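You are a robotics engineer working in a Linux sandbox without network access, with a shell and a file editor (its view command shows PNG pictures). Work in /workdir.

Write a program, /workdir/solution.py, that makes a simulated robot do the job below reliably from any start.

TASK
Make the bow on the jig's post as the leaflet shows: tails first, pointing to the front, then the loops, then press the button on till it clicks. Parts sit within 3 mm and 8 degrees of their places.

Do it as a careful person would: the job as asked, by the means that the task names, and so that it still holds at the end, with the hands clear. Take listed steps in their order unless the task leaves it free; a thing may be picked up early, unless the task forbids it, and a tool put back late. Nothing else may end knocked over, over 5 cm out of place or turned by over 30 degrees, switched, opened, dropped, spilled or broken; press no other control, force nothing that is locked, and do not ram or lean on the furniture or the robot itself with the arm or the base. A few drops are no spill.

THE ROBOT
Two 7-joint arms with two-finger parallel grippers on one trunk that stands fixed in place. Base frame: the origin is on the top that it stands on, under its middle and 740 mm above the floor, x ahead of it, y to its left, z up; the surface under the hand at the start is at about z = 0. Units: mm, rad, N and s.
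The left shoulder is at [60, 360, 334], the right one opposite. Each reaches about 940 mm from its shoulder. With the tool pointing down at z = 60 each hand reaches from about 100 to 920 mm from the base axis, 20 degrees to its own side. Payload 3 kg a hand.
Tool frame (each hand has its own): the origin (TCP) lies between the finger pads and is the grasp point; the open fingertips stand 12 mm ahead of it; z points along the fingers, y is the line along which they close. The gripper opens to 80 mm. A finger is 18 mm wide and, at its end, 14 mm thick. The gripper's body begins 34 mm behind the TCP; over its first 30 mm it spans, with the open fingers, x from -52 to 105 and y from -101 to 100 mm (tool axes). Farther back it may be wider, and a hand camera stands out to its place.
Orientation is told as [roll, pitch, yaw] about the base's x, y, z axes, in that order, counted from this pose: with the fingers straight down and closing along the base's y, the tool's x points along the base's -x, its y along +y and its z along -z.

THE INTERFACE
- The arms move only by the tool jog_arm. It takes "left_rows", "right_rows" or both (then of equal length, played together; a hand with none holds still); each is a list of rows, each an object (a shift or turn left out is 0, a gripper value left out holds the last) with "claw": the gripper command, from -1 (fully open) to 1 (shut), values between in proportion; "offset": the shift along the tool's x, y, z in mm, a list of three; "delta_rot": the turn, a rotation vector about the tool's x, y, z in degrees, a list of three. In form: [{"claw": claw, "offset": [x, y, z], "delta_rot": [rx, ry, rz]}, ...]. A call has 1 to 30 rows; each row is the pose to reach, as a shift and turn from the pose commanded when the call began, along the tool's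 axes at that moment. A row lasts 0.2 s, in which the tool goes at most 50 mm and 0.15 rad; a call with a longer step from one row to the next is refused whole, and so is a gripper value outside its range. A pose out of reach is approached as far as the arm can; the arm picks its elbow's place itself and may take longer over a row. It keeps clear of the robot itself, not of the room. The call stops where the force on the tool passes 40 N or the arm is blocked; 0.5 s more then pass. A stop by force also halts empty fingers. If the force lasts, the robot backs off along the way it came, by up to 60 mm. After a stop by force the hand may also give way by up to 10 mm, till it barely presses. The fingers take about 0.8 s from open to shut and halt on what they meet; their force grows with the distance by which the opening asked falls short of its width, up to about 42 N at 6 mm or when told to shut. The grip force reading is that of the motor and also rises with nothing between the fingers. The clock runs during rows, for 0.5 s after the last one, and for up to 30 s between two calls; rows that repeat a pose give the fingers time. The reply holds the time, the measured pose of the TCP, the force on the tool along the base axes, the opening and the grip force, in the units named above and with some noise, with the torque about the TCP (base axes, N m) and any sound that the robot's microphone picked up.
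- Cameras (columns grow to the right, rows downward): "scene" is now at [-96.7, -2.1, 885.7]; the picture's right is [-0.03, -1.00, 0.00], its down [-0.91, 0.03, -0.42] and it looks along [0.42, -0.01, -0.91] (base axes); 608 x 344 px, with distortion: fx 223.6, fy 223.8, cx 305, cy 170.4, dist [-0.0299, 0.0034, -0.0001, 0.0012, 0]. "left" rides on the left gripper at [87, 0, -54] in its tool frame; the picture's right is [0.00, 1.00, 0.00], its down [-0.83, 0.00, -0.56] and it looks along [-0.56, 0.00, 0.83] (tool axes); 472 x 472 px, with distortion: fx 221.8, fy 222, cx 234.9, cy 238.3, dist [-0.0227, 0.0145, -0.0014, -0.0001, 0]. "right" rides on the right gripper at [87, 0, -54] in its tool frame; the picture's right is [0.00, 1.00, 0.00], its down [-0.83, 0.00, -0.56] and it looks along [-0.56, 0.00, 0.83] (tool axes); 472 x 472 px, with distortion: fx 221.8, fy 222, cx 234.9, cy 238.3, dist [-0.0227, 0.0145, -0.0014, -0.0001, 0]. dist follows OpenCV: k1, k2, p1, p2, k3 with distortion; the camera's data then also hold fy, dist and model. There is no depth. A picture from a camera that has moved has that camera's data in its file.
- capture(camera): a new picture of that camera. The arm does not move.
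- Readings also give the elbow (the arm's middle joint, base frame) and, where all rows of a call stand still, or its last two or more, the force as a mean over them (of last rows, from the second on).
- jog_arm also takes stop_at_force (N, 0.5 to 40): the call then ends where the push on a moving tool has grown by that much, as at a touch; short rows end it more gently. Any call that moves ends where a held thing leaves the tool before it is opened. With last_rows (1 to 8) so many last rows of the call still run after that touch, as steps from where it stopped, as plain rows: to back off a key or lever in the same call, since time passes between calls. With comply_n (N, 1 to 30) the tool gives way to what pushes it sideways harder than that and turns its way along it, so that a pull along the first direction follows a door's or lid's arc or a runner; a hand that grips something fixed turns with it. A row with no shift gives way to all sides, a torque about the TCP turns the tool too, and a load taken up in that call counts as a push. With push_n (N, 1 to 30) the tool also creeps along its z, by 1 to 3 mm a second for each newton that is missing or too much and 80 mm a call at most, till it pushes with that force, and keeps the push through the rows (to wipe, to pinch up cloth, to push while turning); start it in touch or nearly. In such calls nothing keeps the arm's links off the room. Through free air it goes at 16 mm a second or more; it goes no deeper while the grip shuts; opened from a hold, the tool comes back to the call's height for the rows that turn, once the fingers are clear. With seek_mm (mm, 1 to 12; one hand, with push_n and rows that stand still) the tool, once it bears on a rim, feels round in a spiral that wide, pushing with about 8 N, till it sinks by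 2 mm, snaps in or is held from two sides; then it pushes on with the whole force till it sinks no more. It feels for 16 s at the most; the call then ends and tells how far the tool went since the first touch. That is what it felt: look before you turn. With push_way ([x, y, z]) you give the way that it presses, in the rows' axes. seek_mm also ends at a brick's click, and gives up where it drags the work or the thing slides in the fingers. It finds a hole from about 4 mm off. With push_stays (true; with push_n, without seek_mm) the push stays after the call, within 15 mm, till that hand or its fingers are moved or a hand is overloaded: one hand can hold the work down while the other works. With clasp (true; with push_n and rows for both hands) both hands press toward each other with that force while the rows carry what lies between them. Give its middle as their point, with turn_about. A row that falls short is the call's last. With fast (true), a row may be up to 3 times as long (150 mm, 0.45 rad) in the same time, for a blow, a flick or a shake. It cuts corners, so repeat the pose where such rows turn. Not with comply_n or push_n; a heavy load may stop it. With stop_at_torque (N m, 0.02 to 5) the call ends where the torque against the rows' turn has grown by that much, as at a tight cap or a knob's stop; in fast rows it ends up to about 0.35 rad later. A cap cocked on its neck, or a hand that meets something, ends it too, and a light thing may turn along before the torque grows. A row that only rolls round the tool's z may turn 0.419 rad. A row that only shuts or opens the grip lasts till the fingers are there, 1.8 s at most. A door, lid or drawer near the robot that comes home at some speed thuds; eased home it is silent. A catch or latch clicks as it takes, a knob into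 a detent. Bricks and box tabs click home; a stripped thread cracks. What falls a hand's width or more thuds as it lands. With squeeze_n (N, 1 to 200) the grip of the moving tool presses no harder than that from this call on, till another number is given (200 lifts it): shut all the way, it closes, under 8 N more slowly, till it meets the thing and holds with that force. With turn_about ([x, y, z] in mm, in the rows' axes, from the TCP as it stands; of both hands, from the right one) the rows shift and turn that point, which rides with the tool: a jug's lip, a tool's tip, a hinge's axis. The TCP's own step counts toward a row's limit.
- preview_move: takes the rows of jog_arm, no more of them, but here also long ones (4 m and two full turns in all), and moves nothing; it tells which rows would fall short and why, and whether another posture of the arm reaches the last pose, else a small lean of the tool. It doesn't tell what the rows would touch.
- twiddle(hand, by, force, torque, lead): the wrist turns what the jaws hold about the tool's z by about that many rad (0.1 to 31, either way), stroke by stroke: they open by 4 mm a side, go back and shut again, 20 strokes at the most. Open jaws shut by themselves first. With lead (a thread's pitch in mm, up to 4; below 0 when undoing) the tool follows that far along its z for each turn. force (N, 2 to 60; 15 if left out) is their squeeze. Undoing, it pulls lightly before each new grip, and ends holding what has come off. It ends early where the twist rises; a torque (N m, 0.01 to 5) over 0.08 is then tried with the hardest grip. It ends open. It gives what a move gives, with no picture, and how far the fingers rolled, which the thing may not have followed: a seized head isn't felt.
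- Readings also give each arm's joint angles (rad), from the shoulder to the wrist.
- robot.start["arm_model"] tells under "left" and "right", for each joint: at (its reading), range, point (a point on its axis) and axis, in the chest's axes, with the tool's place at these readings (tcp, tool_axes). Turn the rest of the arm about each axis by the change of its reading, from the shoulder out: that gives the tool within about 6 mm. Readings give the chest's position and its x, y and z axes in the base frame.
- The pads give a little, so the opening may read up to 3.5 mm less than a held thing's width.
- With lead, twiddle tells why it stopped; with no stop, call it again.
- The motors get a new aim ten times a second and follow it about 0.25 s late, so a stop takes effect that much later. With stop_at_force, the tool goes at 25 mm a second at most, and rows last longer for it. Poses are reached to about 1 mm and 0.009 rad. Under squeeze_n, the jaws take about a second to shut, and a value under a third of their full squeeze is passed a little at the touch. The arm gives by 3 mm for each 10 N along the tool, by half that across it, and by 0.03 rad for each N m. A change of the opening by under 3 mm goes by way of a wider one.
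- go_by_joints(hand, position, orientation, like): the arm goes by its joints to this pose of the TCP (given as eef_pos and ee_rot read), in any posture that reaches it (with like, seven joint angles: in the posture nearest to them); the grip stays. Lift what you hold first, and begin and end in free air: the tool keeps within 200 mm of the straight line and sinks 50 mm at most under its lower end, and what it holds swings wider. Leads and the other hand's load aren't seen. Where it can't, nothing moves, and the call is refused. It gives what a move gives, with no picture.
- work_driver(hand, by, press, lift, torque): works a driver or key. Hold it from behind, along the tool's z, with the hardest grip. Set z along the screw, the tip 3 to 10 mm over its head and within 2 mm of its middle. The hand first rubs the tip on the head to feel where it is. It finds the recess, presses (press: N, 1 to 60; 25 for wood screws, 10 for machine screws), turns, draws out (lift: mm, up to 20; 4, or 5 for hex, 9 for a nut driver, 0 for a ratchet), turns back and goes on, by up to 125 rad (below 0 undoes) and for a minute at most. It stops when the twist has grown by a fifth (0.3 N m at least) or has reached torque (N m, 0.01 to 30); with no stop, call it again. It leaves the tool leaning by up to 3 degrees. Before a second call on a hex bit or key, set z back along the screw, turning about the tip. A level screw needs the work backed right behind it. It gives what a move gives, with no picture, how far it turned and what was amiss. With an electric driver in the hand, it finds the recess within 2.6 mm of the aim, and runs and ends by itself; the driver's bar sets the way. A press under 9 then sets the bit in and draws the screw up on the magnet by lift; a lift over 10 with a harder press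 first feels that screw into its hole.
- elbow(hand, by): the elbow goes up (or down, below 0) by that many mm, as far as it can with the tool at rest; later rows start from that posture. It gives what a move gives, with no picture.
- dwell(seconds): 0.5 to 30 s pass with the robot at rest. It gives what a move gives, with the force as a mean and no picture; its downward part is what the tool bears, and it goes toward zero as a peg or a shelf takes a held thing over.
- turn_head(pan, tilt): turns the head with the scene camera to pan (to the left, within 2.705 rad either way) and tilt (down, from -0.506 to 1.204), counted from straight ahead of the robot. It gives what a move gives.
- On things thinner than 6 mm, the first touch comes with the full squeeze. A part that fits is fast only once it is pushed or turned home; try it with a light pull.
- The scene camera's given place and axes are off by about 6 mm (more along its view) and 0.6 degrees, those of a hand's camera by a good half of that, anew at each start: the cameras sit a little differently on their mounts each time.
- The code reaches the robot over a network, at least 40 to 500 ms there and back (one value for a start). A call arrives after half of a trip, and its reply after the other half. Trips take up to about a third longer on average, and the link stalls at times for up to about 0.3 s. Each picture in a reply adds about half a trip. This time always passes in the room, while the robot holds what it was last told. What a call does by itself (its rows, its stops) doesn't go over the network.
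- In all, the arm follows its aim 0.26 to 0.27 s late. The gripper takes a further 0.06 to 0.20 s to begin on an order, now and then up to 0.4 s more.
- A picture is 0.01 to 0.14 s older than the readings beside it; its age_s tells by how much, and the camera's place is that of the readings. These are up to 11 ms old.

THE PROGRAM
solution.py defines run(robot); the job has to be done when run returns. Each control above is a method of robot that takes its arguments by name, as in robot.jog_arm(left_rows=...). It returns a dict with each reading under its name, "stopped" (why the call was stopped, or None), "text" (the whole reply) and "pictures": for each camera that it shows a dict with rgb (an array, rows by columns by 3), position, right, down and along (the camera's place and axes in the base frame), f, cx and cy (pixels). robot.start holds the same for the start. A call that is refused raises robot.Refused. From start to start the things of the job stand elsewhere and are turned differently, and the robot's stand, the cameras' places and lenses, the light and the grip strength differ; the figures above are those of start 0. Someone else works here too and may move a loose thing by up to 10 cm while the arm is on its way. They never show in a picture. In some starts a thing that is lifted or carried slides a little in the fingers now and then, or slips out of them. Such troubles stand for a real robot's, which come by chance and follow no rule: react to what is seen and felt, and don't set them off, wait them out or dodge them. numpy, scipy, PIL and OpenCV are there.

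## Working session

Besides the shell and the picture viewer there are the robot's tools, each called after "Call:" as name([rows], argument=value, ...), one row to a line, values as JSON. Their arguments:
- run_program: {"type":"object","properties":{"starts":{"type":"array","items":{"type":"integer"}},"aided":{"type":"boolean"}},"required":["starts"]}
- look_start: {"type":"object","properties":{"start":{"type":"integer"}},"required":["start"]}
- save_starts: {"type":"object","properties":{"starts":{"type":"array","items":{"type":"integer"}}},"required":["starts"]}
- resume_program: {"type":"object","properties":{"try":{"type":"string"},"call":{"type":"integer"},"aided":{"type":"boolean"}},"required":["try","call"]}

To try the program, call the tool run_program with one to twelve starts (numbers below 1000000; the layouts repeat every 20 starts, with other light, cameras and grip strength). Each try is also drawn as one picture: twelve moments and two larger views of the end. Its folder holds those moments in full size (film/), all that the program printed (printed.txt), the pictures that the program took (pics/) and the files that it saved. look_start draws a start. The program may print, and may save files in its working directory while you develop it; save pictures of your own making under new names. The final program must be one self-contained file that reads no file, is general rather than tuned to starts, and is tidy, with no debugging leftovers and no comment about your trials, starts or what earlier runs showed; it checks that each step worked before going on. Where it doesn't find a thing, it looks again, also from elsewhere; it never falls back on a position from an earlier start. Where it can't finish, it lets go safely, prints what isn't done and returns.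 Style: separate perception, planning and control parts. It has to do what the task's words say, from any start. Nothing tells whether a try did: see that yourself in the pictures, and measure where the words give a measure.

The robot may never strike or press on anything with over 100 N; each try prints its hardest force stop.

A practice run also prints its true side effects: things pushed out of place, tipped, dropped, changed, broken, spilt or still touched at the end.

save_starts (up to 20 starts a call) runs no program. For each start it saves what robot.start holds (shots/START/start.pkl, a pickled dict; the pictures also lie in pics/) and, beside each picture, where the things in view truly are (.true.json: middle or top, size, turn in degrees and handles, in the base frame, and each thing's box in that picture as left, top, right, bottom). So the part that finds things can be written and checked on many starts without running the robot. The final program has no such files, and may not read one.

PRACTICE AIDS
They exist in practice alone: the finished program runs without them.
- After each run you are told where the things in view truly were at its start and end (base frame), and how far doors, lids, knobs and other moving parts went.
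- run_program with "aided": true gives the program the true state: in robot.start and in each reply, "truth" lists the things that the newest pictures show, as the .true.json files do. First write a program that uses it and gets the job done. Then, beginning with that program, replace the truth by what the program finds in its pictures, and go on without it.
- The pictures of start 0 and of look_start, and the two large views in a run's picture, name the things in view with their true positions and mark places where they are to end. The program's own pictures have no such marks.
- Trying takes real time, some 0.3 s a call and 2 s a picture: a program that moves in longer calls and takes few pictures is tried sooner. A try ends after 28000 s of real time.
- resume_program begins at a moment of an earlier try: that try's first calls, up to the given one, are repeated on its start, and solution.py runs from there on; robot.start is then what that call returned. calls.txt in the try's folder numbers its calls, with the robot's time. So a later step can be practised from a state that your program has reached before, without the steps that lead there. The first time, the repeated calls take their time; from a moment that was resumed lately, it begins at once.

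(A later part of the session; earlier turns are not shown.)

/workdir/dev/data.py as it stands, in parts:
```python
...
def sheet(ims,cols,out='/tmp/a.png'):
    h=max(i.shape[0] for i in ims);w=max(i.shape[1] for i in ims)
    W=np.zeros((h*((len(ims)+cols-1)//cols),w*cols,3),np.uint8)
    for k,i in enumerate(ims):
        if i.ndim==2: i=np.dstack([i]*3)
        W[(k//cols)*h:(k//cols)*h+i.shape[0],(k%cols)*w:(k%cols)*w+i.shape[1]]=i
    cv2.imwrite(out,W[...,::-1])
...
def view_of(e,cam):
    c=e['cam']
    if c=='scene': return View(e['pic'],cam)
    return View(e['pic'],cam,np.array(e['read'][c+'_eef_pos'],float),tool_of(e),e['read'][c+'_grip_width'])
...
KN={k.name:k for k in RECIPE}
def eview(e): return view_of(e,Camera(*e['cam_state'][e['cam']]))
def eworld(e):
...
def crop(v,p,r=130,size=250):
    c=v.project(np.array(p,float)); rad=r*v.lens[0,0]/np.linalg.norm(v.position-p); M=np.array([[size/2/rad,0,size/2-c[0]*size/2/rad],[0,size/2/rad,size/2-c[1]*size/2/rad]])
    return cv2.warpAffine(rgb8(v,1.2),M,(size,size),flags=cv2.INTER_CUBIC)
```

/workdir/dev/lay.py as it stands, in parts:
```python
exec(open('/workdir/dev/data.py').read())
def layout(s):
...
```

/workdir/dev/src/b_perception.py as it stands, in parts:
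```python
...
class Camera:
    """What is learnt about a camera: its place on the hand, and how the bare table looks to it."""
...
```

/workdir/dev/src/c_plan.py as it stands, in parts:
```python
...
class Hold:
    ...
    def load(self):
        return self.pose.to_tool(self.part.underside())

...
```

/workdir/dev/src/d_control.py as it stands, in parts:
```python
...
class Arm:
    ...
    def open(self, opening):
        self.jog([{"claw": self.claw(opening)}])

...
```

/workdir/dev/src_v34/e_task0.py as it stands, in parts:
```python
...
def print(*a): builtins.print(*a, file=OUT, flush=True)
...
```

Call:
run_program(starts=[140,141,142,143,144,145,146,147,148,149,150,151], aided=true)

```text
start 140: the program ran to its end; ended at 475 s after 321 calls; force stops 1, the hardest at 44 N; side effects: none; picture: runs/037_start140/film.png
truly, at the start (base frame, mm): banded ribbon tails middle [434.0, 306.0, 6.0], turned -113.0 degrees; snowflake ribbon loops middle [197.0, 267.0, 15.0], turned -112.0 degrees; red striped ribbon loops middle [174.0, -207.0, 15.0], turned -62.0 degrees; dotted ribbon loops middle [303.0, -236.0, 15.0], turned -85.0 degrees; small lime ribbon loops middle [467.0, -249.0, 20.0], turned -118.0 degrees; red bow button middle [489.0, -362.0, 17.0], turned -75.0 degrees; bow leaflet middle [643.0, 34.0, 133.0], turned -89.0 degrees
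truly, at the end (base frame, mm): banded ribbon tails middle [305.0, 19.0, 25.0], turned -89.0 degrees; snowflake ribbon loops middle [360.0, 20.0, 46.0], turned -56.0 degrees; red striped ribbon loops middle [360.0, 20.0, 58.0], turned -117.0 degrees; dotted ribbon loops middle [360.0, 20.0, 70.0], turned 178.0 degrees; small lime ribbon loops middle [361.0, 22.0, 89.0], turned -113.0 degrees; red bow button middle [364.0, 32.0, 98.0], turned 62.0 degrees
The bow is made.
true turns [1, 4, 3, -2, -23] calls 321 slip !go recover !take find_again slip recover seek seek seek STOP put_back seek

start 141: the program ran to its end; ended at 254 s after 181 calls; force stops 0; side effects: none; picture: runs/037_start141/film.png
truly, at the start (base frame, mm): banded ribbon tails middle [438.0, 588.0, 6.0], turned -87.0 degrees; red striped ribbon loops middle [224.0, 1.0, 15.0], turned -85.0 degrees; dotted ribbon loops middle [308.0, -12.0, 15.0], turned -86.0 degrees; small lime ribbon loops middle [532.0, 68.0, 20.0], turned -108.0 degrees; red bow button middle [533.0, -45.0, 17.0], turned -52.0 degrees; bow leaflet middle [643.0, 426.0, 133.0], turned -89.0 degrees; green bow back middle [360.0, 320.0, 51.0], turned -90.0 degrees
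truly, at the end (base frame, mm): banded ribbon tails middle [305.0, 319.0, 25.0], turned -89.0 degrees; snowflake ribbon loops middle [360.0, 321.0, 46.0], turned -58.0 degrees; red striped ribbon loops middle [360.0, 320.0, 58.0], turned 61.0 degrees; dotted ribbon loops middle [360.0, 320.0, 70.0], turned 1.0 degrees; small lime ribbon loops middle [360.0, 320.0, 87.0], turned -90.0 degrees; red bow button middle [360.0, 320.0, 96.0], turned -63.0 degrees
The bow is made.
true turns [1, 2, 1, 1, 0] calls 181 STOP seek

start 142: the program ran to its end; ended at 334 s after 207 calls; force stops 0; side effects: none; picture: runs/037_start142/film.png
truly, at the start (base frame, mm): banded ribbon tails middle [535.0, 641.0, 6.0], turned -132.0 degrees; red striped ribbon loops middle [159.0, 114.0, 15.0], turned -55.0 degrees; dotted ribbon loops middle [324.0, -4.0, 15.0], turned -82.0 degrees; small lime ribbon loops middle [454.0, 50.0, 20.0], turned -109.0 degrees; red bow button middle [585.0, -38.0, 17.0], turned -26.0 degrees; bow leaflet middle [620.0, 236.0, 133.0], turned -91.0 degrees; green bow back middle [360.0, 320.0, 51.0], turned -90.0 degrees
truly, at the end (base frame, mm): banded ribbon tails middle [305.0, 320.0, 25.0], turned -90.0 degrees; snowflake ribbon loops middle [360.0, 320.0, 46.0], turned 120.0 degrees; red striped ribbon loops middle [361.0, 320.0, 58.0], turned 60.0 degrees; dotted ribbon loops middle [360.0, 321.0, 70.0], turned -1.0 degrees; small lime ribbon loops middle [360.0, 320.0, 87.0], turned -90.0 degrees; red bow button middle [360.0, 320.0, 96.0], turned -72.0 degrees
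The bow is made.
true turns [0, 0, 0, -1, 0] calls 207 slip recover

start 143: the program ran to its end; ended at 357 s after 243 calls; force stops 0; side effects: none; picture: runs/037_start143/film.png
truly, at the start (base frame, mm): banded ribbon tails middle [354.0, 328.0, 6.0], turned -88.0 degrees; snowflake ribbon loops middle [200.0, 334.0, 15.0], turned -109.0 degrees; red striped ribbon loops middle [147.0, -199.0, 15.0], turned -67.0 degrees; dotted ribbon loops middle [280.0, -248.0, 15.0], turned -104.0 degrees; small lime ribbon loops middle [402.0, -194.0, 20.0], turned -81.0 degrees; red bow button middle [373.0, -309.0, 17.0], turned 132.0 degrees; bow leaflet middle [583.0, 96.0, 133.0], turned -89.0 degrees; green bow back middle [310.0, 20.0, 51.0], turned -90.0 degrees
truly, at the end (base frame, mm): banded ribbon tails middle [255.0, 21.0, 25.0], turned -90.0 degrees; snowflake ribbon loops middle [310.0, 21.0, 46.0], turned 122.0 degrees; red striped ribbon loops middle [310.0, 20.0, 58.0], turned -120.0 degrees; dotted ribbon loops middle [310.0, 20.0, 70.0], turned -180.0 degrees; small lime ribbon loops middle [310.0, 20.0, 87.0], turned -89.0 degrees; red bow button middle [310.0, 20.0, 96.0], turned 163.0 degrees; bow leaflet middle [583.0, 96.0, 133.0], turned -89.0 degrees
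The bow is made.
true turns [0, 2, 0, 0, 1] calls 243 slip recover slip recover untwist

start 144: the program ran to its end; ended at 204 s after 159 calls; force stops 0; side effects: none; picture: runs/037_start144/film.png
truly, at the start (base frame, mm): banded ribbon tails middle [480.0, 415.0, 6.0], turned -97.0 degrees; snowflake ribbon loops middle [252.0, 423.0, 15.0], turned 89.0 degrees; red striped ribbon loops middle [154.0, -74.0, 15.0], turned -111.0 degrees; dotted ribbon loops middle [346.0, -196.0, 15.0], turned -94.0 degrees; small lime ribbon loops middle [443.0, -132.0, 20.0], turned -79.0 degrees; red bow button middle [463.0, -243.0, 17.0], turned -106.0 degrees; bow leaflet middle [602.0, 74.0, 133.0], turned -87.0 degrees; green bow back middle [360.0, 120.0, 51.0], turned -90.0 degrees
truly, at the end (base frame, mm): banded ribbon tails middle [304.0, 119.0, 25.0], turned -89.0 degrees; snowflake ribbon loops middle [360.0, 120.0, 46.0], turned -60.0 degrees; red striped ribbon loops middle [360.0, 119.0, 58.0], turned -119.0 degrees; dotted ribbon loops middle [360.0, 119.0, 70.0], turned 180.0 degrees; small lime ribbon loops middle [360.0, 119.0, 87.0], turned -90.0 degrees; red bow button middle [360.0, 120.0, 96.0], turned -106.0 degrees
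The bow is made.
true turns [1, 0, 1, 0, 0] calls 159

start 145: the program ran to its end; ended at 301 s after 202 calls; force stops 0; side effects: none; picture: runs/037_start145/film.png
truly, at the start (base frame, mm): banded ribbon tails middle [466.0, 407.0, 6.0], turned -80.0 degrees; snowflake ribbon loops middle [232.0, 345.0, 15.0], turned 64.0 degrees; red striped ribbon loops middle [220.0, -193.0, 15.0], turned 59.0 degrees; dotted ribbon loops middle [368.0, -145.0, 15.0], turned -112.0 degrees; small lime ribbon loops middle [489.0, -141.0, 20.0], turned -118.0 degrees; red bow button middle [537.0, -265.0, 17.0], turned -139.0 degrees; bow leaflet middle [651.0, 85.0, 133.0], turned -91.0 degrees; green bow back middle [360.0, 120.0, 51.0], turned -90.0 degrees
truly, at the end (base frame, mm): banded ribbon tails middle [304.0, 120.0, 25.0], turned -90.0 degrees; snowflake ribbon loops middle [360.0, 120.0, 46.0], turned -61.0 degrees; red striped ribbon loops middle [360.0, 120.0, 58.0], turned 60.0 degrees; dotted ribbon loops middle [360.0, 120.0, 70.0], turned 180.0 degrees; small lime ribbon loops middle [360.0, 120.0, 87.0], turned -90.0 degrees; red bow button middle [360.0, 120.0, 96.0], turned 175.0 degrees
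The bow is made.
true turns [0, -1, 0, 0, 0] calls 202 recover untwist slip recover

start 146: the program ran to its end; ended at 253 s after 178 calls; force stops 0; side effects: none; picture: runs/037_start146/film.png
truly, at the start (base frame, mm): banded ribbon tails middle [414.0, 426.0, 6.0], turned 120.0 degrees; snowflake ribbon loops middle [226.0, 459.0, 15.0], turned -75.0 degrees; red striped ribbon loops middle [120.0, -117.0, 15.0], turned -107.0 degrees; dotted ribbon loops middle [306.0, -190.0, 15.0], turned -105.0 degrees; small lime ribbon loops middle [404.0, -124.0, 20.0], turned 99.0 degrees; red bow button middle [515.0, -162.0, 17.0], turned -84.0 degrees; bow leaflet middle [601.0, 90.0, 133.0], turned -89.0 degrees; green bow back middle [310.0, 120.0, 51.0], turned -90.0 degrees
truly, at the end (base frame, mm): banded ribbon tails middle [255.0, 120.0, 25.0], turned -90.0 degrees; snowflake ribbon loops middle [310.0, 120.0, 46.0], turned 120.0 degrees; red striped ribbon loops middle [310.0, 120.0, 58.0], turned -120.0 degrees; dotted ribbon loops middle [311.0, 120.0, 70.0], turned -1.0 degrees; small lime ribbon loops middle [310.0, 120.0, 87.0], turned 90.0 degrees; red bow button middle [310.0, 120.0, 96.0], turned -83.0 degrees
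The bow is made.
true turns [0, 0, 0, -1, 0] calls 178

start 147: the program ran to its end; ended at 348 s after 225 calls; force stops 0; side effects: none; picture: runs/037_start147/film.png
truly, at the start (base frame, mm): banded ribbon tails middle [435.0, 380.0, 6.0], turned -90.0 degrees; snowflake ribbon loops middle [243.0, 405.0, 15.0], turned -87.0 degrees; red striped ribbon loops middle [135.0, -134.0, 15.0], turned 92.0 degrees; dotted ribbon loops middle [266.0, -193.0, 15.0], turned -102.0 degrees; small lime ribbon loops middle [516.0, -157.0, 20.0], turned -23.0 degrees; red bow button middle [456.0, -240.0, 17.0], turned -83.0 degrees; bow leaflet middle [616.0, 150.0, 133.0], turned -90.0 degrees; green bow back middle [360.0, 120.0, 51.0], turned -90.0 degrees
truly, at the end (base frame, mm): banded ribbon tails middle [305.0, 121.0, 25.0], turned -90.0 degrees; snowflake ribbon loops middle [360.0, 120.0, 46.0], turned 119.0 degrees; red striped ribbon loops middle [360.0, 121.0, 58.0], turned 60.0 degrees; dotted ribbon loops middle [360.0, 121.0, 70.0], turned 180.0 degrees; small lime ribbon loops middle [360.0, 120.0, 87.0], turned 90.0 degrees; red bow button middle [360.0, 120.0, 96.0], turned -83.0 degrees
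The bow is made.
true turns [0, -1, 0, 0, 0] calls 225 untwist

start 148: the program ran to its end; ended at 280 s after 196 calls; force stops 0; side effects: none; picture: runs/037_start148/film.png
truly, at the start (base frame, mm): banded ribbon tails middle [451.0, 266.0, 6.0], turned -112.0 degrees; snowflake ribbon loops middle [257.0, 307.0, 15.0], turned 98.0 degrees; red striped ribbon loops middle [217.0, -300.0, 15.0], turned -69.0 degrees; dotted ribbon loops middle [354.0, -309.0, 15.0], turned -88.0 degrees; small lime ribbon loops middle [433.0, -291.0, 20.0], turned -81.0 degrees; red bow button middle [513.0, -283.0, 17.0], turned -28.0 degrees; bow leaflet middle [660.0, -50.0, 133.0], turned -90.0 degrees; green bow back middle [360.0, -30.0, 51.0], turned -90.0 degrees
truly, at the end (base frame, mm): banded ribbon tails middle [306.0, -30.0, 25.0], turned -90.0 degrees; snowflake ribbon loops middle [360.0, -30.0, 46.0], turned 120.0 degrees; red striped ribbon loops middle [361.0, -29.0, 58.0], turned -120.0 degrees; dotted ribbon loops middle [361.0, -30.0, 70.0], turned -180.0 degrees; small lime ribbon loops middle [360.0, -30.0, 87.0], turned -90.0 degrees; red bow button middle [360.0, -30.0, 96.0], turned 2.0 degrees
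The bow is made.
true turns [0, 0, 0, 0, 0] calls 196 STOP !go

start 149: the program ran to its end; ended at 300 s after 232 calls; force stops 0; side effects: none; picture: runs/037_start149/film.png
truly, at the start (base frame, mm): banded ribbon tails middle [444.0, 309.0, 6.0], turned -87.0 degrees; snowflake ribbon loops middle [256.0, 319.0, 15.0], turned -111.0 degrees; red striped ribbon loops middle [256.0, -233.0, 15.0], turned -106.0 degrees; dotted ribbon loops middle [375.0, -307.0, 15.0], turned -91.0 degrees; small lime ribbon loops middle [457.0, -231.0, 20.0], turned -110.0 degrees; red bow button middle [546.0, -275.0, 17.0], turned -9.0 degrees; bow leaflet middle [634.0, -16.0, 133.0], turned -88.0 degrees; green bow back middle [360.0, 20.0, 51.0], turned -90.0 degrees
truly, at the end (base frame, mm): banded ribbon tails middle [304.0, 19.0, 25.0], turned -89.0 degrees; snowflake ribbon loops middle [360.0, 20.0, 46.0], turned 120.0 degrees; red striped ribbon loops middle [360.0, 20.0, 58.0], turned -119.0 degrees; dotted ribbon loops middle [360.0, 21.0, 70.0], turned 1.0 degrees; small lime ribbon loops middle [360.0, 21.0, 87.0], turned -89.0 degrees; red bow button middle [360.0, 20.0, 96.0], turned -8.0 degrees
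The bow is made.
true turns [1, 0, 1, 1, 1] calls 232 slip recover untwist

start 150: the program ran to its end; ended at 235 s after 181 calls; force stops 0; side effects: none; picture: runs/037_start150/film.png
truly, at the start (base frame, mm): banded ribbon tails middle [461.0, 483.0, 6.0], turned -101.0 degrees; snowflake ribbon loops middle [212.0, 430.0, 15.0], turned -63.0 degrees; red striped ribbon loops middle [212.0, -182.0, 15.0], turned -95.0 degrees; dotted ribbon loops middle [306.0, -195.0, 15.0], turned -82.0 degrees; small lime ribbon loops middle [470.0, -163.0, 20.0], turned -104.0 degrees; red bow button middle [390.0, -275.0, 17.0], turned -68.0 degrees; bow leaflet middle [642.0, 108.0, 133.0], turned -92.0 degrees; green bow back middle [360.0, 120.0, 51.0], turned -90.0 degrees
truly, at the end (base frame, mm): banded ribbon tails middle [304.0, 119.0, 25.0], turned -88.0 degrees; snowflake ribbon loops middle [359.0, 121.0, 46.0], turned -59.0 degrees; red striped ribbon loops middle [359.0, 120.0, 58.0], turned -118.0 degrees; dotted ribbon loops middle [359.0, 120.0, 70.0], turned -178.0 degrees; small lime ribbon loops middle [359.0, 120.0, 87.0], turned -88.0 degrees; red bow button middle [360.0, 120.0, 96.0], turned -52.0 degrees
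The bow is made.
true turns [2, 1, 2, 2, 2] calls 181 STOP seek STOP seek

start 151: the program ran to its end; ended at 256 s after 179 calls; force stops 0; side effects: none; picture: runs/037_start151/film.png
truly, at the start (base frame, mm): banded ribbon tails middle [454.0, 638.0, 6.0], turned -37.0 degrees; snowflake ribbon loops middle [195.0, 572.0, 15.0], turned -106.0 degrees; red striped ribbon loops middle [211.0, 51.0, 15.0], turned -107.0 degrees; dotted ribbon loops middle [338.0, -11.0, 15.0], turned -112.0 degrees; small lime ribbon loops middle [438.0, 99.0, 20.0], turned -91.0 degrees; red bow button middle [443.0, 1.0, 17.0], turned 0.0 degrees; bow leaflet middle [625.0, 287.0, 133.0], turned -97.0 degrees; green bow back middle [360.0, 320.0, 51.0], turned -90.0 degrees
truly, at the end (base frame, mm): banded ribbon tails middle [304.0, 320.0, 25.0], turned -89.0 degrees; snowflake ribbon loops middle [360.0, 321.0, 46.0], turned 120.0 degrees; red striped ribbon loops middle [360.0, 320.0, 58.0], turned 61.0 degrees; dotted ribbon loops middle [360.0, 321.0, 70.0], turned 0.0 degrees; small lime ribbon loops middle [359.0, 320.0, 87.0], turned -89.0 degrees; red bow button middle [360.0, 320.0, 96.0], turned -30.0 degrees
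The bow is made.
true turns [1, 0, 1, 0, 1] calls 179
```

```bash
cd /workdir/runs; awk '/> add\(lime/{f=1} f' 037_start140/trace.txt | grep -v "hover\|> recheck\|> lower_to\|> carry\|> take" | cut -c1-210; grep -E "STOP|> add" 037_start140/trace.txt | cut -c1-150
```

```text
 > add(lime) call 198
   > approach(lime[ 467.5 -249.6    0. ] h63) call 198
       pic 33 right call 201
       = find_parts([lime]) -> {lime[ 467.5 -248.5    0. ] h62 ERR[0.5 0.5 0.  0.2] tilt0, butt[ 488.1 -361.1    0. ] h0 ERR[-0.9  0.9  0.   0. ] tilt0} 
     < recheck -> lime[ 467.5 -248.5    0. ] h62 ERR[0.5 0.5 0.  0.2] tilt0 
   < approach -> Plan(right 0/25 w22 post lime[360.   20.3  69.8] h90 c7) 
     = feel_down(right Pose[ 468. -248.   17.   62.   25.    0.] 4) -> 0.1 
   < lower_to -> True 
     pic 34 right call 209
     = measure_part(lime[ 468.8 -249.2    0. ] h62) -> lime[ 468.4 -249.2    0. ] h62 ERR[0.4 0.8 0.  0.2] tilt0 
   < take -> True 
   < carry -> True 
   > seat(right Plan(right 0/25 w22 post lime[360.   20.3  69.8] h90 c7)) call 212
     > review_hold(right) call 212
       pic 35 right call 213
       = measure_part(lime[358.8  20.7  99.9] h90) -> lime[358.9  21.1  99.9] h79 ERR[-0.1  1.1  0.9  0.2] tilt0 
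     > thread(right Pose[360.  20.  86. 101.  25.   0.] Plan(right 0/25 w22 post lime[360.   20.3  69.8] h90 c7)) call 215
       = feel_down(right Pose[360.  20.  86. 101.  25.   0.] 6 3) -> 0.1 
     < thread -> True 
     > on_post(lime right) call 219
       pic 36 right call 220
       = measure_part(lime[360.   20.3  67. ] h90 90.0) -> lime[360.   20.3  67. ] h90 ERR[ 0.   1.3  0.  -0.1] tilt0 
     < on_post -> lime[360.   20.3  67. ] h90 ERR[ 0.   1.3  0.  -0.1] tilt0 
   < seat -> True 
   > align(lime) call 220
 > add(butt) call 220
   > approach(butt[ 488.1 -361.1    0. ] h0) call 220
       pic 37 right call 223
       = find_parts([butt]) -> {butt[ 489.2 -361.5    0. ] h0 ERR[0.2 0.5 0.  0. ] tilt0} 
     < recheck -> butt[ 489.2 -361.5    0. ] h0 ERR[0.2 0.5 0.  0. ] tilt0 
   < approach -> Plan(right 0/15 w24 post butt[360.   20.3  79.5] h90 c1) 
     = feel_down(right Pose[ 489. -361.   25.   75.   15.    0.] 4) -> -0.1 
   < lower_to -> True 
     pic 38 right call 231
     = measure_part(butt[ 489.5 -361.5   -0. ] h75) -> butt[ 489.6 -362.7   -0. ] h75 ERR[ 0.6 -0.7 -0.   0. ] tilt0 
   < take -> True 
     STOP 234 stopped in row 12 (right hand): the held thing left the tool; the commanded pose is now the measured one
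     = go(right Pose[360.  21. 125.  90.  15.   0.]) -> False 
        at Pose[380.  21. 131.  88.  15.   0.] [0.524, 0.304, 0.389, 2.232, -0.351, 0.878, -0.365]
   < carry -> False 
   > recover(right butt) call 234
     > find_again(butt [380.4  20.1 105.8]) call 234
       > inspect(butt [380.4  20.1   0. ]) call 234
         pic 39 left call 239
         pic 40 right call 244
         = find_resting(butt [380.4  20.1   0. ]) -> butt[ 411.9 -181.9    0. ] h0 ERR[-4.1  5.1  0.   0. ] tilt82 
       < inspect -> butt[ 411.9 -181.9    0. ] h0 ERR[-4.1  5.1  0.   0. ] tilt82 
     < find_again -> butt[ 411.9 -181.9    0. ] h0 ERR[-4.1  5.1  0.   0. ] tilt82 
   > approach(butt[ 411.9 -181.9    0. ] h0) call 244
       pic 41 right call 249
       = find_parts([butt]) -> {butt[ 417.7 -189.1    0. ] h0 ERR[ 1.7 -2.1  0.   0. ] tilt82} 
     < recheck -> butt[ 417.7 -189.1    0. ] h0 ERR[ 1.7 -2.1  0.   0. ] tilt82 
   > approach(butt[ 417.7 -189.1    0. ] h0) call 249
       pic 42 right call 252
       = find_parts([butt]) -> {butt[ 418.4 -189.8    0. ] h0 ERR[ 2.4 -2.8  0.   0. ] tilt82} 
     < recheck -> butt[ 418.4 -189.8    0. ] h0 ERR[ 2.4 -2.8  0.   0. ] tilt82 
   < approach -> Plan(right 0/15 w24 post butt[360.   20.3  79.5] h90 c1) 
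     = feel_down(right Pose[ 418. -190.   25.   90.   15.    0.] 4) -> 0.3 
   < lower_to -> True 
     pic 43 right call 260
     = measure_part(butt[ 418.8 -189.8   -0. ] h90) -> None 
   < take -> True 
   < carry -> True 
   > seat(right Plan(right 0/15 w24 post butt[360.   20.3  79.5] h90 c1)) call 263
     > thread(right Pose[360.  20. 105.  90.  15.   0.] Plan(right 0/15 w24 post butt[360.   20.3  79.5] h90 c1)) call 266
       = feel_down(right Pose[360.  20. 105.  90.  15.   0.] 3.5 3) -> 9.1 
          force [-0.6, -0.1, 1.3] off [ 0.  -0.4  9.1] [0.447, 0.323, 0.487, 2.281, -0.412, 0.836, -0.314] stopped in row 5 (right hand): the force on the tool changed
       = feel_down(right Pose[360.  20. 105.  90.  15.   0.] 10 2) -> 8.5 
          force [0.1, -0.4, 1.7] off [0.8 1.2 8.5] [0.449, 0.328, 0.485, 2.274, -0.414, 0.838, -0.312] stopped in row 4 (right hand): the force on the tool changed
       SEEK time_s: 355.2 left_eef_pos: [433.8, 418.8, 339.8] left_ee_rot: [0.002, 0.003, 0.164] left_wrist_force: [0.2, 0.1, -0.3] left_mean force: [-0.06, 0.0, 0.0] left_ft_torque: [-0.01, 0.03, -0.01] left_g
       = feel_down(right Pose[357.  25. 105.  90.  15.   0.] 10 2) -> 7.8 
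          force [-0.7, -1.0, 3.6] off [0.2 0.4 7.8] [0.459, 0.33, 0.485, 2.278, -0.419, 0.829, -0.295] stopped in row 4 (right hand): the force on the tool changed
       SEEK time_s: 373.5 left_eef_pos: [433.8, 418.8, 339.8] left_ee_rot: [0.002, 0.003, 0.164] left_wrist_force: [0.7, -0.6, -0.5] left_mean force: [-0.01, -0.07, 0.02] left_ft_torque: [-0.02, -0.01, 0.03] le
       = feel_down(right Pose[357.  20. 105.  90.  15.   0.] 10 2) -> 7.4 
          force [0.4, -1.1, 3.2] off [0.1 0.9 7.4] [0.456, 0.319, 0.483, 2.293, -0.419, 0.817, -0.298] stopped in row 4 (right hand): the force on the tool changed
       SEEK time_s: 391.8 left_eef_pos: [433.8, 418.8, 339.8] left_ee_rot: [0.002, 0.003, 0.164] left_wrist_force: [-0.8, -0.5, 0.2] left_mean force: [0.02, 0.01, -0.03] left_ft_torque: [-0.01, 0.01, 0.01] left
       = feel_down(right Pose[354.  25. 105.  90.  15.   0.] 10 2) -> 2.4 
     < thread -> True 
     > press_home(right) call 274
       = feel_down(right Pose[352.  26.  99.  90.  14.   0.] 12 1.5) -> 8.5 
       = feel_down(right Pose[353.  28. 100.  90.  14.   0.] 20 1.5) -> 6.6 
       STOP 277 stopped in row 6 (right hand): the force on the tool passed its limit at 44 N (the readings are from after the stop); the commanded pose is now the me
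       = feel_down(right Pose[352.  29.  98.  90.  14.  -0.] 30 1.5) -> 7.7 
     < press_home -> False 
   < seat -> False 
   > put_back(right butt[ 418.4 -189.8    0. ] h90) call 278
     > put_down(right butt[ 418.4 -189.8    0. ] h90) call 281
       = feel_down(right Pose[ 418. -190.   26.   90.   15.    0.] 4 3) -> -0.2 
     < put_down -> True 
   > approach(butt[ 418.4 -189.8    0. ] h90) call 285
       pic 44 right call 288
       = find_parts([butt]) -> {butt[ 418.9 -181.4    0. ] h90 ERR[-0.1 -2.4  0.   0. ] tilt82} 
     < recheck -> butt[ 418.9 -181.4    0. ] h90 ERR[-0.1 -2.4  0.   0. ] tilt82 
   > approach(butt[ 418.9 -181.4    0. ] h90) call 288
       pic 45 right call 291
       = find_parts([butt]) -> {butt[ 418.7 -180.7    0. ] h90 ERR[-0.3 -1.7  0.   0. ] tilt82} 
     < recheck -> butt[ 418.7 -180.7    0. ] h90 ERR[-0.3 -1.7  0.   0. ] tilt82 
   < approach -> Plan(right 0/15 w24 post butt[360.   20.3  79.5] h90 c1) 
     = feel_down(right Pose[ 419. -180.   25.   90.   15.    0.] 4) -> 1.0 
   < lower_to -> True 
     pic 46 right call 298
     = measure_part(butt[ 418.8 -180.7   -0. ] h90) -> None 
   < take -> True 
   < carry -> True 
   > seat(right Plan(right 0/15 w24 post butt[360.   20.3  79.5] h90 c1)) call 301
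     > thread(right Pose[360.  21. 105.  90.  15.   0.] Plan(right 0/15 w24 post butt[360.   20.3  79.5] h90 c1)) call 303
       = feel_down(right Pose[360.  21. 105.  90.  15.   0.] 3.5 3) -> 10.6 
          force [-0.2, 0.3, 0.5] off [-1.   1.  10.6] [0.45, 0.321, 0.49, 2.278, -0.412, 0.843, -0.316] stopped in row 4 (right hand): the force on the tool changed
       = feel_down(right Pose[360.  21. 105.  90.  15.   0.] 10 2) -> 9.9 
          force [1.1, 0.7, 0.6] off [-0.2  1.5  9.9] [0.452, 0.326, 0.489, 2.272, -0.414, 0.843, -0.314] stopped in row 4 (right hand): the force on the tool changed
       SEEK time_s: 451.1 left_eef_pos: [433.7, 418.8, 339.8] left_ee_rot: [0.002, 0.003, 0.164] left_wrist_force: [-0.1, 1.0, -0.3] left_mean force: [-0.06, 0.04, -0.01] left_ft_torque: [-0.01, -0.02, -0.01] l
       = feel_down(right Pose[363.  28. 105.  90.  15.   0.] 10 2) -> 0.2 
     < thread -> True 
     > press_home(right) call 307
       = feel_down(right Pose[363.  27.  98.  90.  15.   0.] 12 1.5) -> 6.3 
       = feel_down(right Pose[365.  30.  96.  90.  15.  -0.] 20 1.5) -> 6.2 
       = feel_down(right Pose[365.  33.  94.  90.  14.  -0.] 30 1.5) -> 2.9 
     < press_home -> True 
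   < seat -> True 
   > align(butt) call 314
 > review_bow() call 314
   pic 47 left call 319
   = measure_part(lime[360.   20.3  67. ] h90 30 [butt[360.   20.3  79.5] h90]) -> None 
   = measure_part(dott[360.   20.3  55. ] h-1 30 [butt[360.   20.3  79.5] h90 lime[360.   20.3  67. ] h90]) -> dott[360.   20.3  55. ] h-2 ERR[ 0.   0.3  0.  -0.1] tilt0 
   = measure_part(stri[360.   20.3  43. ] h60 30 [butt[360.   20.3  79.5] h90 lime[360.   20.3  67. ] h90 dott[360.   20.3  55. ] h-2]) -> None 
   = measure_part(snow[360.   20.3  31. ] h-61 30 [butt[360.   20.3  79.5] h90 lime[360.   20.3  67. ] h90 dott[360.   20.3  55. ] h-2 stri[360.   20.3  43. ] h60]) -> snow[360.   20.3  31. ] h-56 ERR[ 0.   0.3
   = measure_part(tail[360.   20.3  19. ] h-1 30 [butt[360.   20.3  79.5] h90 lime[360.   20.3  67. ] h90 dott[360.   20.3  55. ] h-2 stri[360.   20.3  43. ] h60 snow[360.   20.3  31. ] h-56]) -> tail[360.   20
 > withdraw() call 319
 true turns [1, 4, 3, -2, -23] calls 321 slip !go recover !take find_again slip recover seek seek seek STOP put_back seek
 > add(tail) call 16
         STOP 31 stopped in row 1 (left hand): the held thing left the tool; the commanded pose is now the measured one
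 > add(snow) call 108
 > add(stri) call 148
 > add(dott) call 173
 > add(lime) call 198
 > add(butt) call 220
     STOP 234 stopped in row 12 (right hand): the held thing left the tool; the commanded pose is now the measured one
       STOP 277 stopped in row 6 (right hand): the force on the tool passed its limit at 44 N (the readings are from after the stop); the commanded po
 true turns [1, 4, 3, -2, -23] calls 321 slip !go recover !take find_again slip recover seek seek seek STOP put_back seek
```

View /workdir/runs/037_start140/film.png

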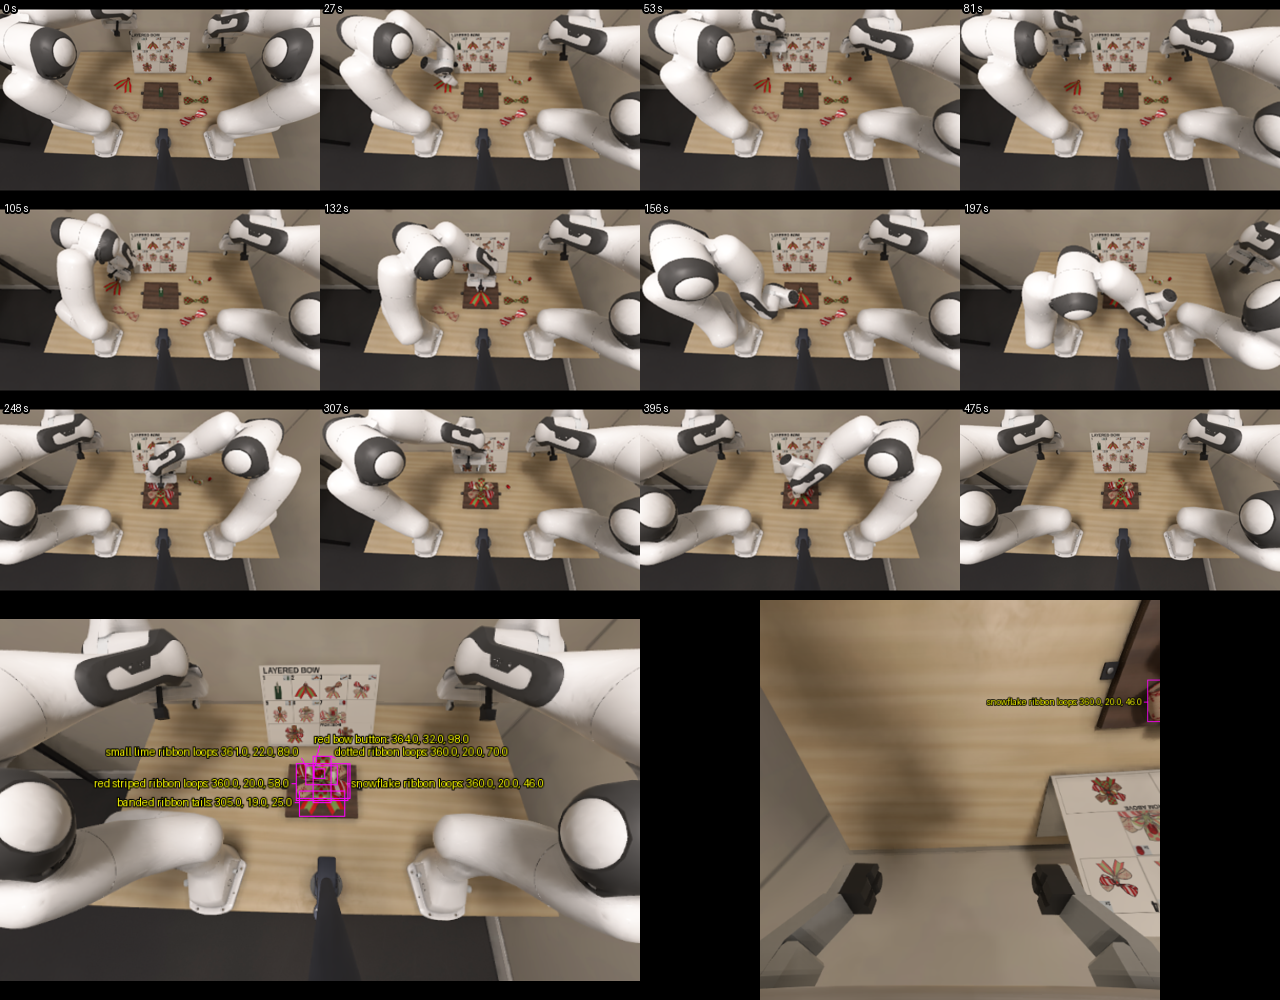

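```bash
cd /workdir; timeout 100 python3 - <<'E'
exec(open('/workdir/dev/data.py').read())
L=pickle.load(open('/workdir/runs/037_start140/log.pkl','rb'))
ims=[]
for i in (37,38,39,40,41,42,43,44,45,46,47,4):
    e=L[i]; t=e['truth'].get('red bow button') or e['seen']['red bow button']; 
    v=view_of(e,Camera(*L[20]['cam_state'][e['cam']]))
    im=crop(v,t['centre'],40,330); cv2.putText(im,str(i),(5,20),0,.7,(255,255,0),2); ims.append(im); print(i,{k:t[k] for k in t if k not in('name',)})
sheet(ims,4)
E
```

```text
37 {'centre': [489.0, -362.0, 17.0], 'size': [25.0, 25.0, 33.0], 'yaw': -75.0, 'tilt': 0, 'foot_top_z': [0.0, 33.0]}
38 {'centre': [489.0, -362.0, 17.0], 'size': [25.0, 25.0, 33.0], 'yaw': -76.0, 'tilt': 0, 'foot_top_z': [0.0, 33.0]}
39 {'centre': [416.0, -187.0, 13.0], 'size': [25.0, 25.0, 33.0], 'yaw': -64.0, 'tilt': 82, 'foot_top_z': [-6.0, 31.0]}
40 {'centre': [416.0, -187.0, 13.0], 'size': [25.0, 25.0, 33.0], 'yaw': -64.0, 'tilt': 82, 'foot_top_z': [-6.0, 31.0]}
41 {'centre': [416.0, -187.0, 13.0], 'size': [25.0, 25.0, 33.0], 'yaw': -64.0, 'tilt': 82, 'foot_top_z': [-6.0, 31.0]}
42 {'centre': [416.0, -187.0, 13.0], 'size': [25.0, 25.0, 33.0], 'yaw': -64.0, 'tilt': 82, 'foot_top_z': [-6.0, 31.0]}
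43 {'centre': [419.0, -174.0, 13.0], 'size': [25.0, 25.0, 33.0], 'yaw': 11.0, 'tilt': 93, 'foot_top_z': [-3.0, 29.0]}
44 {'centre': [419.0, -179.0, 13.0], 'size': [25.0, 25.0, 33.0], 'yaw': -21.0, 'tilt': 82, 'foot_top_z': [-6.0, 31.0]}
45 {'centre': [419.0, -179.0, 13.0], 'size': [25.0, 25.0, 33.0], 'yaw': -21.0, 'tilt': 82, 'foot_top_z': [-6.0, 31.0]}
46 {'centre': [419.0, -179.0, 13.0], 'size': [25.0, 25.0, 33.0], 'yaw': -21.0, 'tilt': 82, 'foot_top_z': [-6.0, 31.0]}
47 {'centre': [364.0, 32.0, 98.0], 'size': [25.0, 25.0, 33.0], 'yaw': 62.0, 'tilt': 139, 'foot_top_z': [74.0, 121.0]}
4 {'centre': [489.0, -362.0, 17.0], 'size': [25.0, 25.0, 33.0], 'yaw': -75.0, 'tilt': 0, 'foot_top_z': [0.0, 33.0]}
```

View /tmp/a.png

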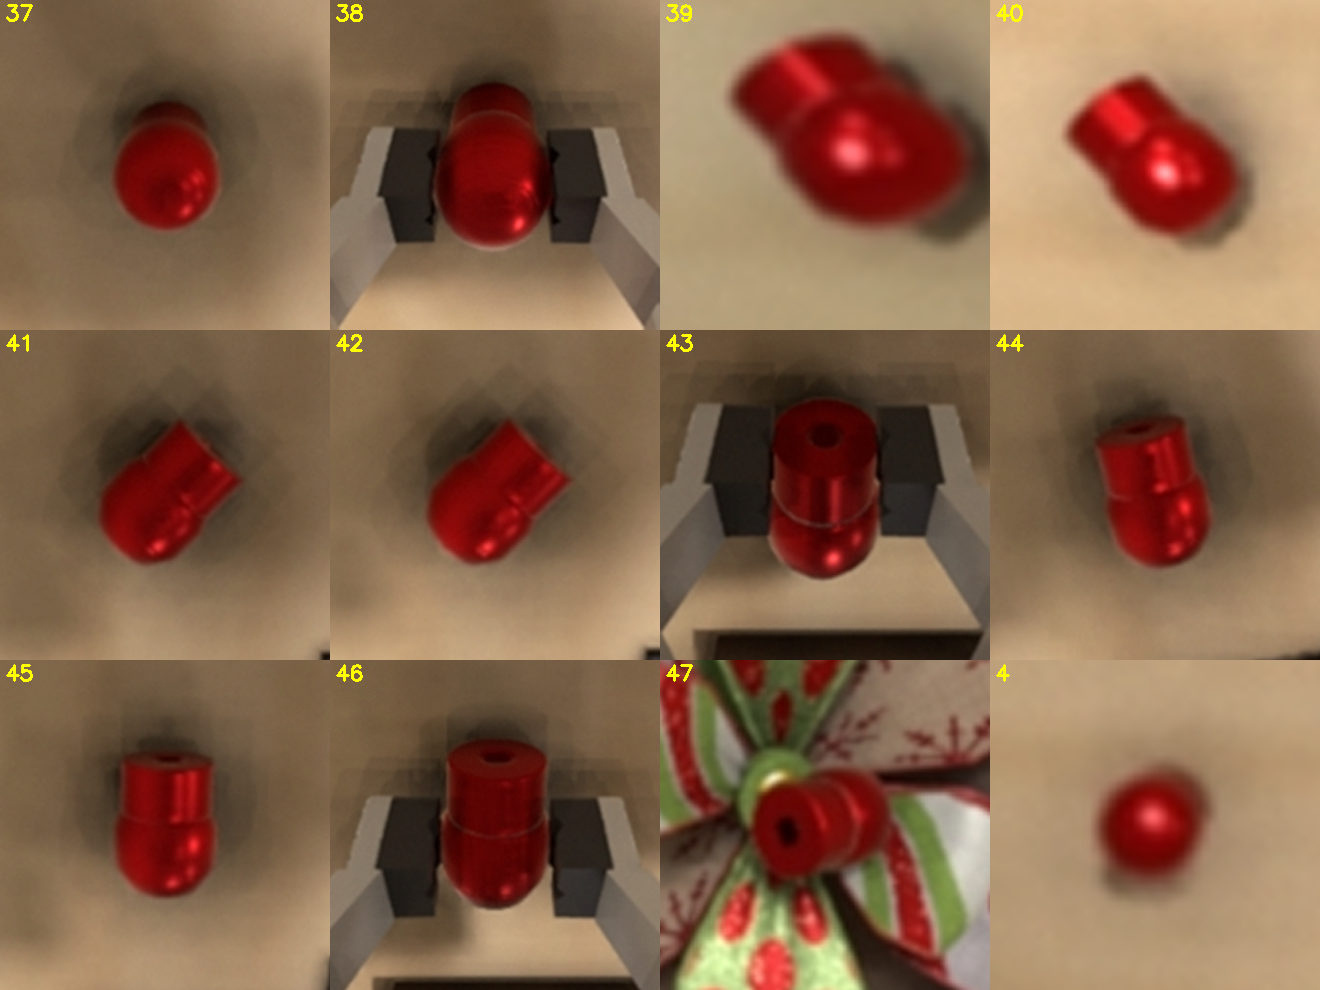

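```bash
cd /workdir; cat dev/rig_drop.py dev/state.py; grep -H "find_resting(butt" runs/*/trace.txt | cut -c6-190; echo; echo slips by part; for f in runs/03[5-7]*/trace.txt; do awk '/^ > add/{k=$2} /> recover/{print k}' $f; done | sort | uniq -c; ls -d runs/03[5-7]* | wc -l
```

```text
def rig(spy):
    """DEV: let each part fall once, somewhere on its way to the post."""
    import random
    rng = random.Random(int(abs(spy.start['left_eef_pos'][0]) * 10) + RIG_SEED); dropped = []; state = {}
    carry, jog = Builder.carry, Arm.jog
    def rigged_carry(self, arm, plan):
        k = plan.part.kind
        if plan.onto_post and dropped.count(k) < RIG_TIMES.get(k.name[:3], 0):
            dropped.append(k); state['n'] = 0; state['kind'] = k
        try: return carry(self, arm, plan)
        finally: state.clear()
    def rigged_jog(self, rows, **o):
        if state:
            state['n'] += 1
            if state['n'] == 2:
                i = int(rng.uniform(*RIG_SHARE) * (len(rows) - 3)); rows = [dict(r) for r in rows[:i + 4]]
                rows[i]['claw'] = -0.1; jog(self, rows, **o); jog(self, [{'claw': 1.0}]); state.clear()
                return 'dropped'
        return jog(self, rows, **o)
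    Builder.carry, Arm.jog = rigged_carry, rigged_jog
"""state.py run index -> code that restores the world of that log entry"""
import pickle,sys,numpy as np
e=pickle.load(open(f'/workdir/runs/{sys.argv[1]}/log.pkl','rb'))[int(sys.argv[2])]
print('\nfrom numpy import array, float32\nSTATE =',repr(dict(world=e['world'],cams=e['cam_state'])))
print('''
def restore(builder):
    d = STATE['world']; w = builder.world; KN = {k.name: k for k in RECIPE}
    w.board = Board(*d['board']); w.post = Column(w.board.centre, POST_RADIUS, POST_TOP); w.leaflet = Leaflet(*d['leaflet'])
    w.loose = {KN[n]: Part(KN[n], *v) for n, v in d['loose'].items()}; w.stacked = {KN[n]: Part(KN[n], *v) for n, v in d['stacked'].items()}
    for s, a in builder.arms.items(): a.camera.mount, a.camera.wood = STATE['cams'][s]
''')
027_start45/trace.txt:         = find_resting(butt [497.3 -94.5   0. ]) -> butt[ 532.3 -236.7    0. ] h0 ERR[0.3 0.3 0.  0. ] tilt0 
031_start44/trace.txt:         = find_resting(butt [411.1 -59.8   0. ]) -> butt[ 448.4 -179.3    0. ] h0 ERR[1.4 1.7 0.  0. ] tilt0 
031_start44/trace.txt:         = find_resting(butt [396.4  -0.3   0. ]) -> butt[ 428.7 -109.9    0. ] h0 ERR[0.7 1.1 0.  0. ] tilt0 
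031_start44/trace.txt:         = find_resting(butt [386.6  29.5   0. ]) -> butt[ 427.3 -102.     0. ] h0 ERR[0.3 2.  0.  0. ] tilt0 
031_start44/trace.txt:         = find_resting(butt [388.8  24.8   0. ]) -> butt[420.9 -79.1   0. ] h0 ERR[1.9 0.9 0.  0. ] tilt0 
031_start46/trace.txt:         = find_resting(butt [ 484.9 -148.     0. ]) -> butt[ 515.4 -162.9    0. ] h0 ERR[-0.6  0.1  0.   0. ] tilt0 
031_start46/trace.txt:         = find_resting(butt [450.1 -73.8   0. ]) -> butt[ 512.8 -161.2    0. ] h0 ERR[-1.2  0.8  0.   0. ] tilt0 
031_start46/trace.txt:         = find_resting(butt [ 480.4 -114.5    0. ]) -> butt[ 515.6 -161.4    0. ] h0 ERR[-0.4  0.6  0.   0. ] tilt0 
031_start46/trace.txt:         = find_resting(butt [ 470.2 -104.4    0. ]) -> None 
031_start46/trace.txt:         = find_resting(butt [ 419.5 -180.3    0. ]) -> butt[ 659.7 -141.6    0. ] h0 ERR[-8.3 -0.6  0.   0. ] tilt83 
031_start51/trace.txt:         = find_resting(butt [390.9 198.3   0. ]) -> butt[421.3  76.7   0. ] h0 ERR[-0.7  0.7  0.   0. ] tilt0 
031_start51/trace.txt:         = find_resting(butt [387.5 210.2   0. ]) -> butt[416.1 102.3   0. ] h0 ERR[-0.9  0.3  0.   0. ] tilt0 
031_start51/trace.txt:         = find_resting(butt [375.6 260.    0. ]) -> butt[401.7 163.3   0. ] h0 ERR[-1.3  0.3  0.   0. ] tilt0 
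031_start51/trace.txt:         = find_resting(butt [376.7 265.    0. ]) -> butt[401.2 163.4   0. ] h0 ERR[-0.8 -0.6  0.   0. ] tilt0 
032_start42/trace.txt:         = find_resting(butt [395.  192.6   0. ]) -> butt[436.6  75.5   0. ] h0 ERR[-0.4  0.5  0.   0. ] tilt0 
032_start49/trace.txt:         = find_resting(butt [ 467.2 -170.8    0. ]) -> butt[ 535.4 -252.7    0. ] h0 ERR[-0.6  1.3  0.   0. ] tilt0 
032_start52/trace.txt:         = find_resting(butt [414.4 -94.    0. ]) -> butt[ 477.8 -218.9    0. ] h0 ERR[ 1.8 -1.9  0.   0. ] tilt0 
033_start45/trace.txt:         = find_resting(butt [465.4  25.6   0. ]) -> butt[ 506.  -113.2    0. ] h0 ERR[1.  0.8 0.  0. ] tilt0 
033_start58/trace.txt:         = find_resting(butt [412.2 195.1   0. ]) -> butt[463.5  88.5   0. ] h0 ERR[-0.5 -1.5  0.   0. ] tilt0 
037_start140/trace.txt:         = find_resting(butt [380.4  20.1   0. ]) -> butt[ 411.9 -181.9    0. ] h0 ERR[-4.1  5.1  0.   0. ] tilt82 
037_start142/trace.txt:         = find_resting(butt [390.6 211.    0. ]) -> butt[443.6  52.7   0. ] h0 ERR[-0.4 -0.3  0.   0. ] tilt0 
037_start145/trace.txt:         = find_resting(butt [442.6  74.7   0. ]) -> butt[497.6 -88.7   0. ] h0 ERR[0.6 2.3 0.  0. ] tilt0 

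slips by part
      3 add(butt)
      1 add(lime)
      3 add(snow)
      4 add(tail)
23
```

```bash
cd /workdir/runs; grep -h -B3 -A2 "STOP" 037_start148/trace.txt | cut -c1-260; for s in 141 150; do grep -h -B8 -A2 "SEEK" 037_start$s/trace.txt | grep -v "SEEK\|STOP" | cut -c1-150; done; grep -h -A1 "> thread(.*butt" 03[5-7]*/trace.txt | grep feel_down | sed 's/.*-> //' | tr '\n' ' '
```

```text
 > add(stri) call 78
   > approach(stri[ 219.7 -302.4    0. ] h110) call 78
     > hover(Plan(right 0/45 w50 SHIFT stri[ 179.7 -142.4    0. ] h110 c72)) call 78
       STOP 82 stopped in row 18 (right hand): the arm was blocked (arm near the robot's body); the commanded pose is now the measured one
       = go(right Pose[ 193. -229.   72.  110.   45.    0.]) -> False 
          at Pose[ 238. -250.   73.   97.   40.   -0.] [0.178, 0.003, 0.672, 2.958, -0.719, 0.833, -0.176]
--
   = measure_part(snow[360.5 -30.   31. ] h-60 30 [butt[360.5 -30.   79.5] h90 lime[360.5 -30.   67. ] h90 dott[360.5 -30.   55. ] h0 stri[360.5 -30.   43. ] h59]) -> snow[360.5 -30.   31. ] h-60 ERR[ 0.5  0.   0.  -0.1] tilt0 
   = measure_part(tail[360.5 -30.   19. ] h0 30 [butt[360.5 -30.   79.5] h90 lime[360.5 -30.   67. ] h90 dott[360.5 -30.   55. ] h0 stri[360.5 -30.   43. ] h59 snow[360.5 -30.   31. ] h-60]) -> tail[360.5 -30.   19. ] h0 ERR[-1.5  0.   0.   0.5] tilt0 
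 > withdraw() call 194
 true turns [0, 0, 0, 0, 0] calls 196 STOP !go
       pic 19 right call 96
       = measure_part(stri[360.3 321.6  98.9] h-119) -> stri[360.3 321.8  98.9] h-120 ERR[-0.7 -0.2 -0.1  0.3] tilt0 
     > thread(right Pose[360. 321.  62. 241.  17.   0.] Plan(right 0/18 w22 post stri[359.9 320.1  45.5] h241 c18)) call 99
       = feel_down(right Pose[360. 321.  62. 241.  17.   0.] 6 3) -> 31.8 
          force [-0.7, -0.4, 0.3] off [ 0.3  0.5 31.8] [0.668, 0.909, 0.572, 1.571, -0.834, 0.581, -2.548] stopped in row 10 (right hand): the force o
       = feel_down(right Pose[360. 321.  62. 241.  17.   0.] 10 2) -> 31.5 
          force [0.4, 0.0, 1.5] off [ 0.5  1.  31.5] [0.67, 0.911, 0.572, 1.567, -0.834, 0.581, -2.548] stopped in row 5 (right hand): the force on th
       = feel_down(right Pose[361. 321.  62. 241.  17.   0.] 10 2) -> -0.2 
     < thread -> True 
       pic 9 left call 31
       = measure_part(tail[357.9 121.2  98.1] h1) -> tail[358.1 121.2  98.1] h1 ERR[-0.9  0.2  0.1  0.6] tilt0 
     > thread(left Pose[363. 120.  36.   0.  40.  -0.] Plan(left 0/40 w22 post tail[359.7 119.6  19. ] h0 c3)) call 32
       = feel_down(left Pose[363. 120.  36.   0.  40.  -0.] 6 3) -> 59.3 
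          force [-0.7, 0.6, 0.6] off [ 1.3 -1.9 59.3] [0.293, 0.33, 0.234, 2.332, 0.291, 1.126, 0.325] stopped in row 8 (left hand): the force on the 
       = feel_down(left Pose[363. 120.  36.   0.  40.  -0.] 10 2) -> 58.8 
          force [-0.1, 1.0, 1.9] off [ 1.3 -1.4 58.8] [0.293, 0.332, 0.232, 2.332, 0.291, 1.126, 0.325] stopped in row 4 (left hand): the force on the
       = feel_down(left Pose[363. 119.  36.   0.  40.  -0.] 10 2) -> 0.2 
     < thread -> True 
--
   > seat(right Plan(right 0/15 w24 post butt[359.7 119.6  79.5] h90 c2)) call 161
     > thread(right Pose[360. 120. 104.  90.  15.  -0.] Plan(right 0/15 w24 post butt[359.7 119.6  79.5] h90 c2)) call 164
       = feel_down(right Pose[360. 120. 104.  90.  15.  -0.] 3.5 3) -> 11.7 
          force [0.8, 0.0, 0.3] off [ 0.5  2.5 11.7] [0.679, 0.515, 0.393, 1.951, -0.393, 0.981, -0.264] stopped in row 4 (right hand): the force on t
       = feel_down(right Pose[360. 120. 104.  90.  15.  -0.] 10 2) -> 11.6 
          force [0.2, 0.4, 2.3] off [ 0.8  2.6 11.6] [0.679, 0.517, 0.393, 1.95, -0.394, 0.983, -0.264] stopped in row 4 (right hand): the force on th
       ['heard: snap']
       = feel_down(right Pose[359. 120. 104.  90.  15.  -0.] 10 2) -> 0.3 
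     < thread -> True 
1.1  2.1  1.4  1.4  1.4  1.3  1.4  1.3  1.6  12.0  1.3  9.1  10.6  3.7  1.3  1.3  1.4  1.5  1.2  1.1  1.5  3.1  11.7  1.8  
```

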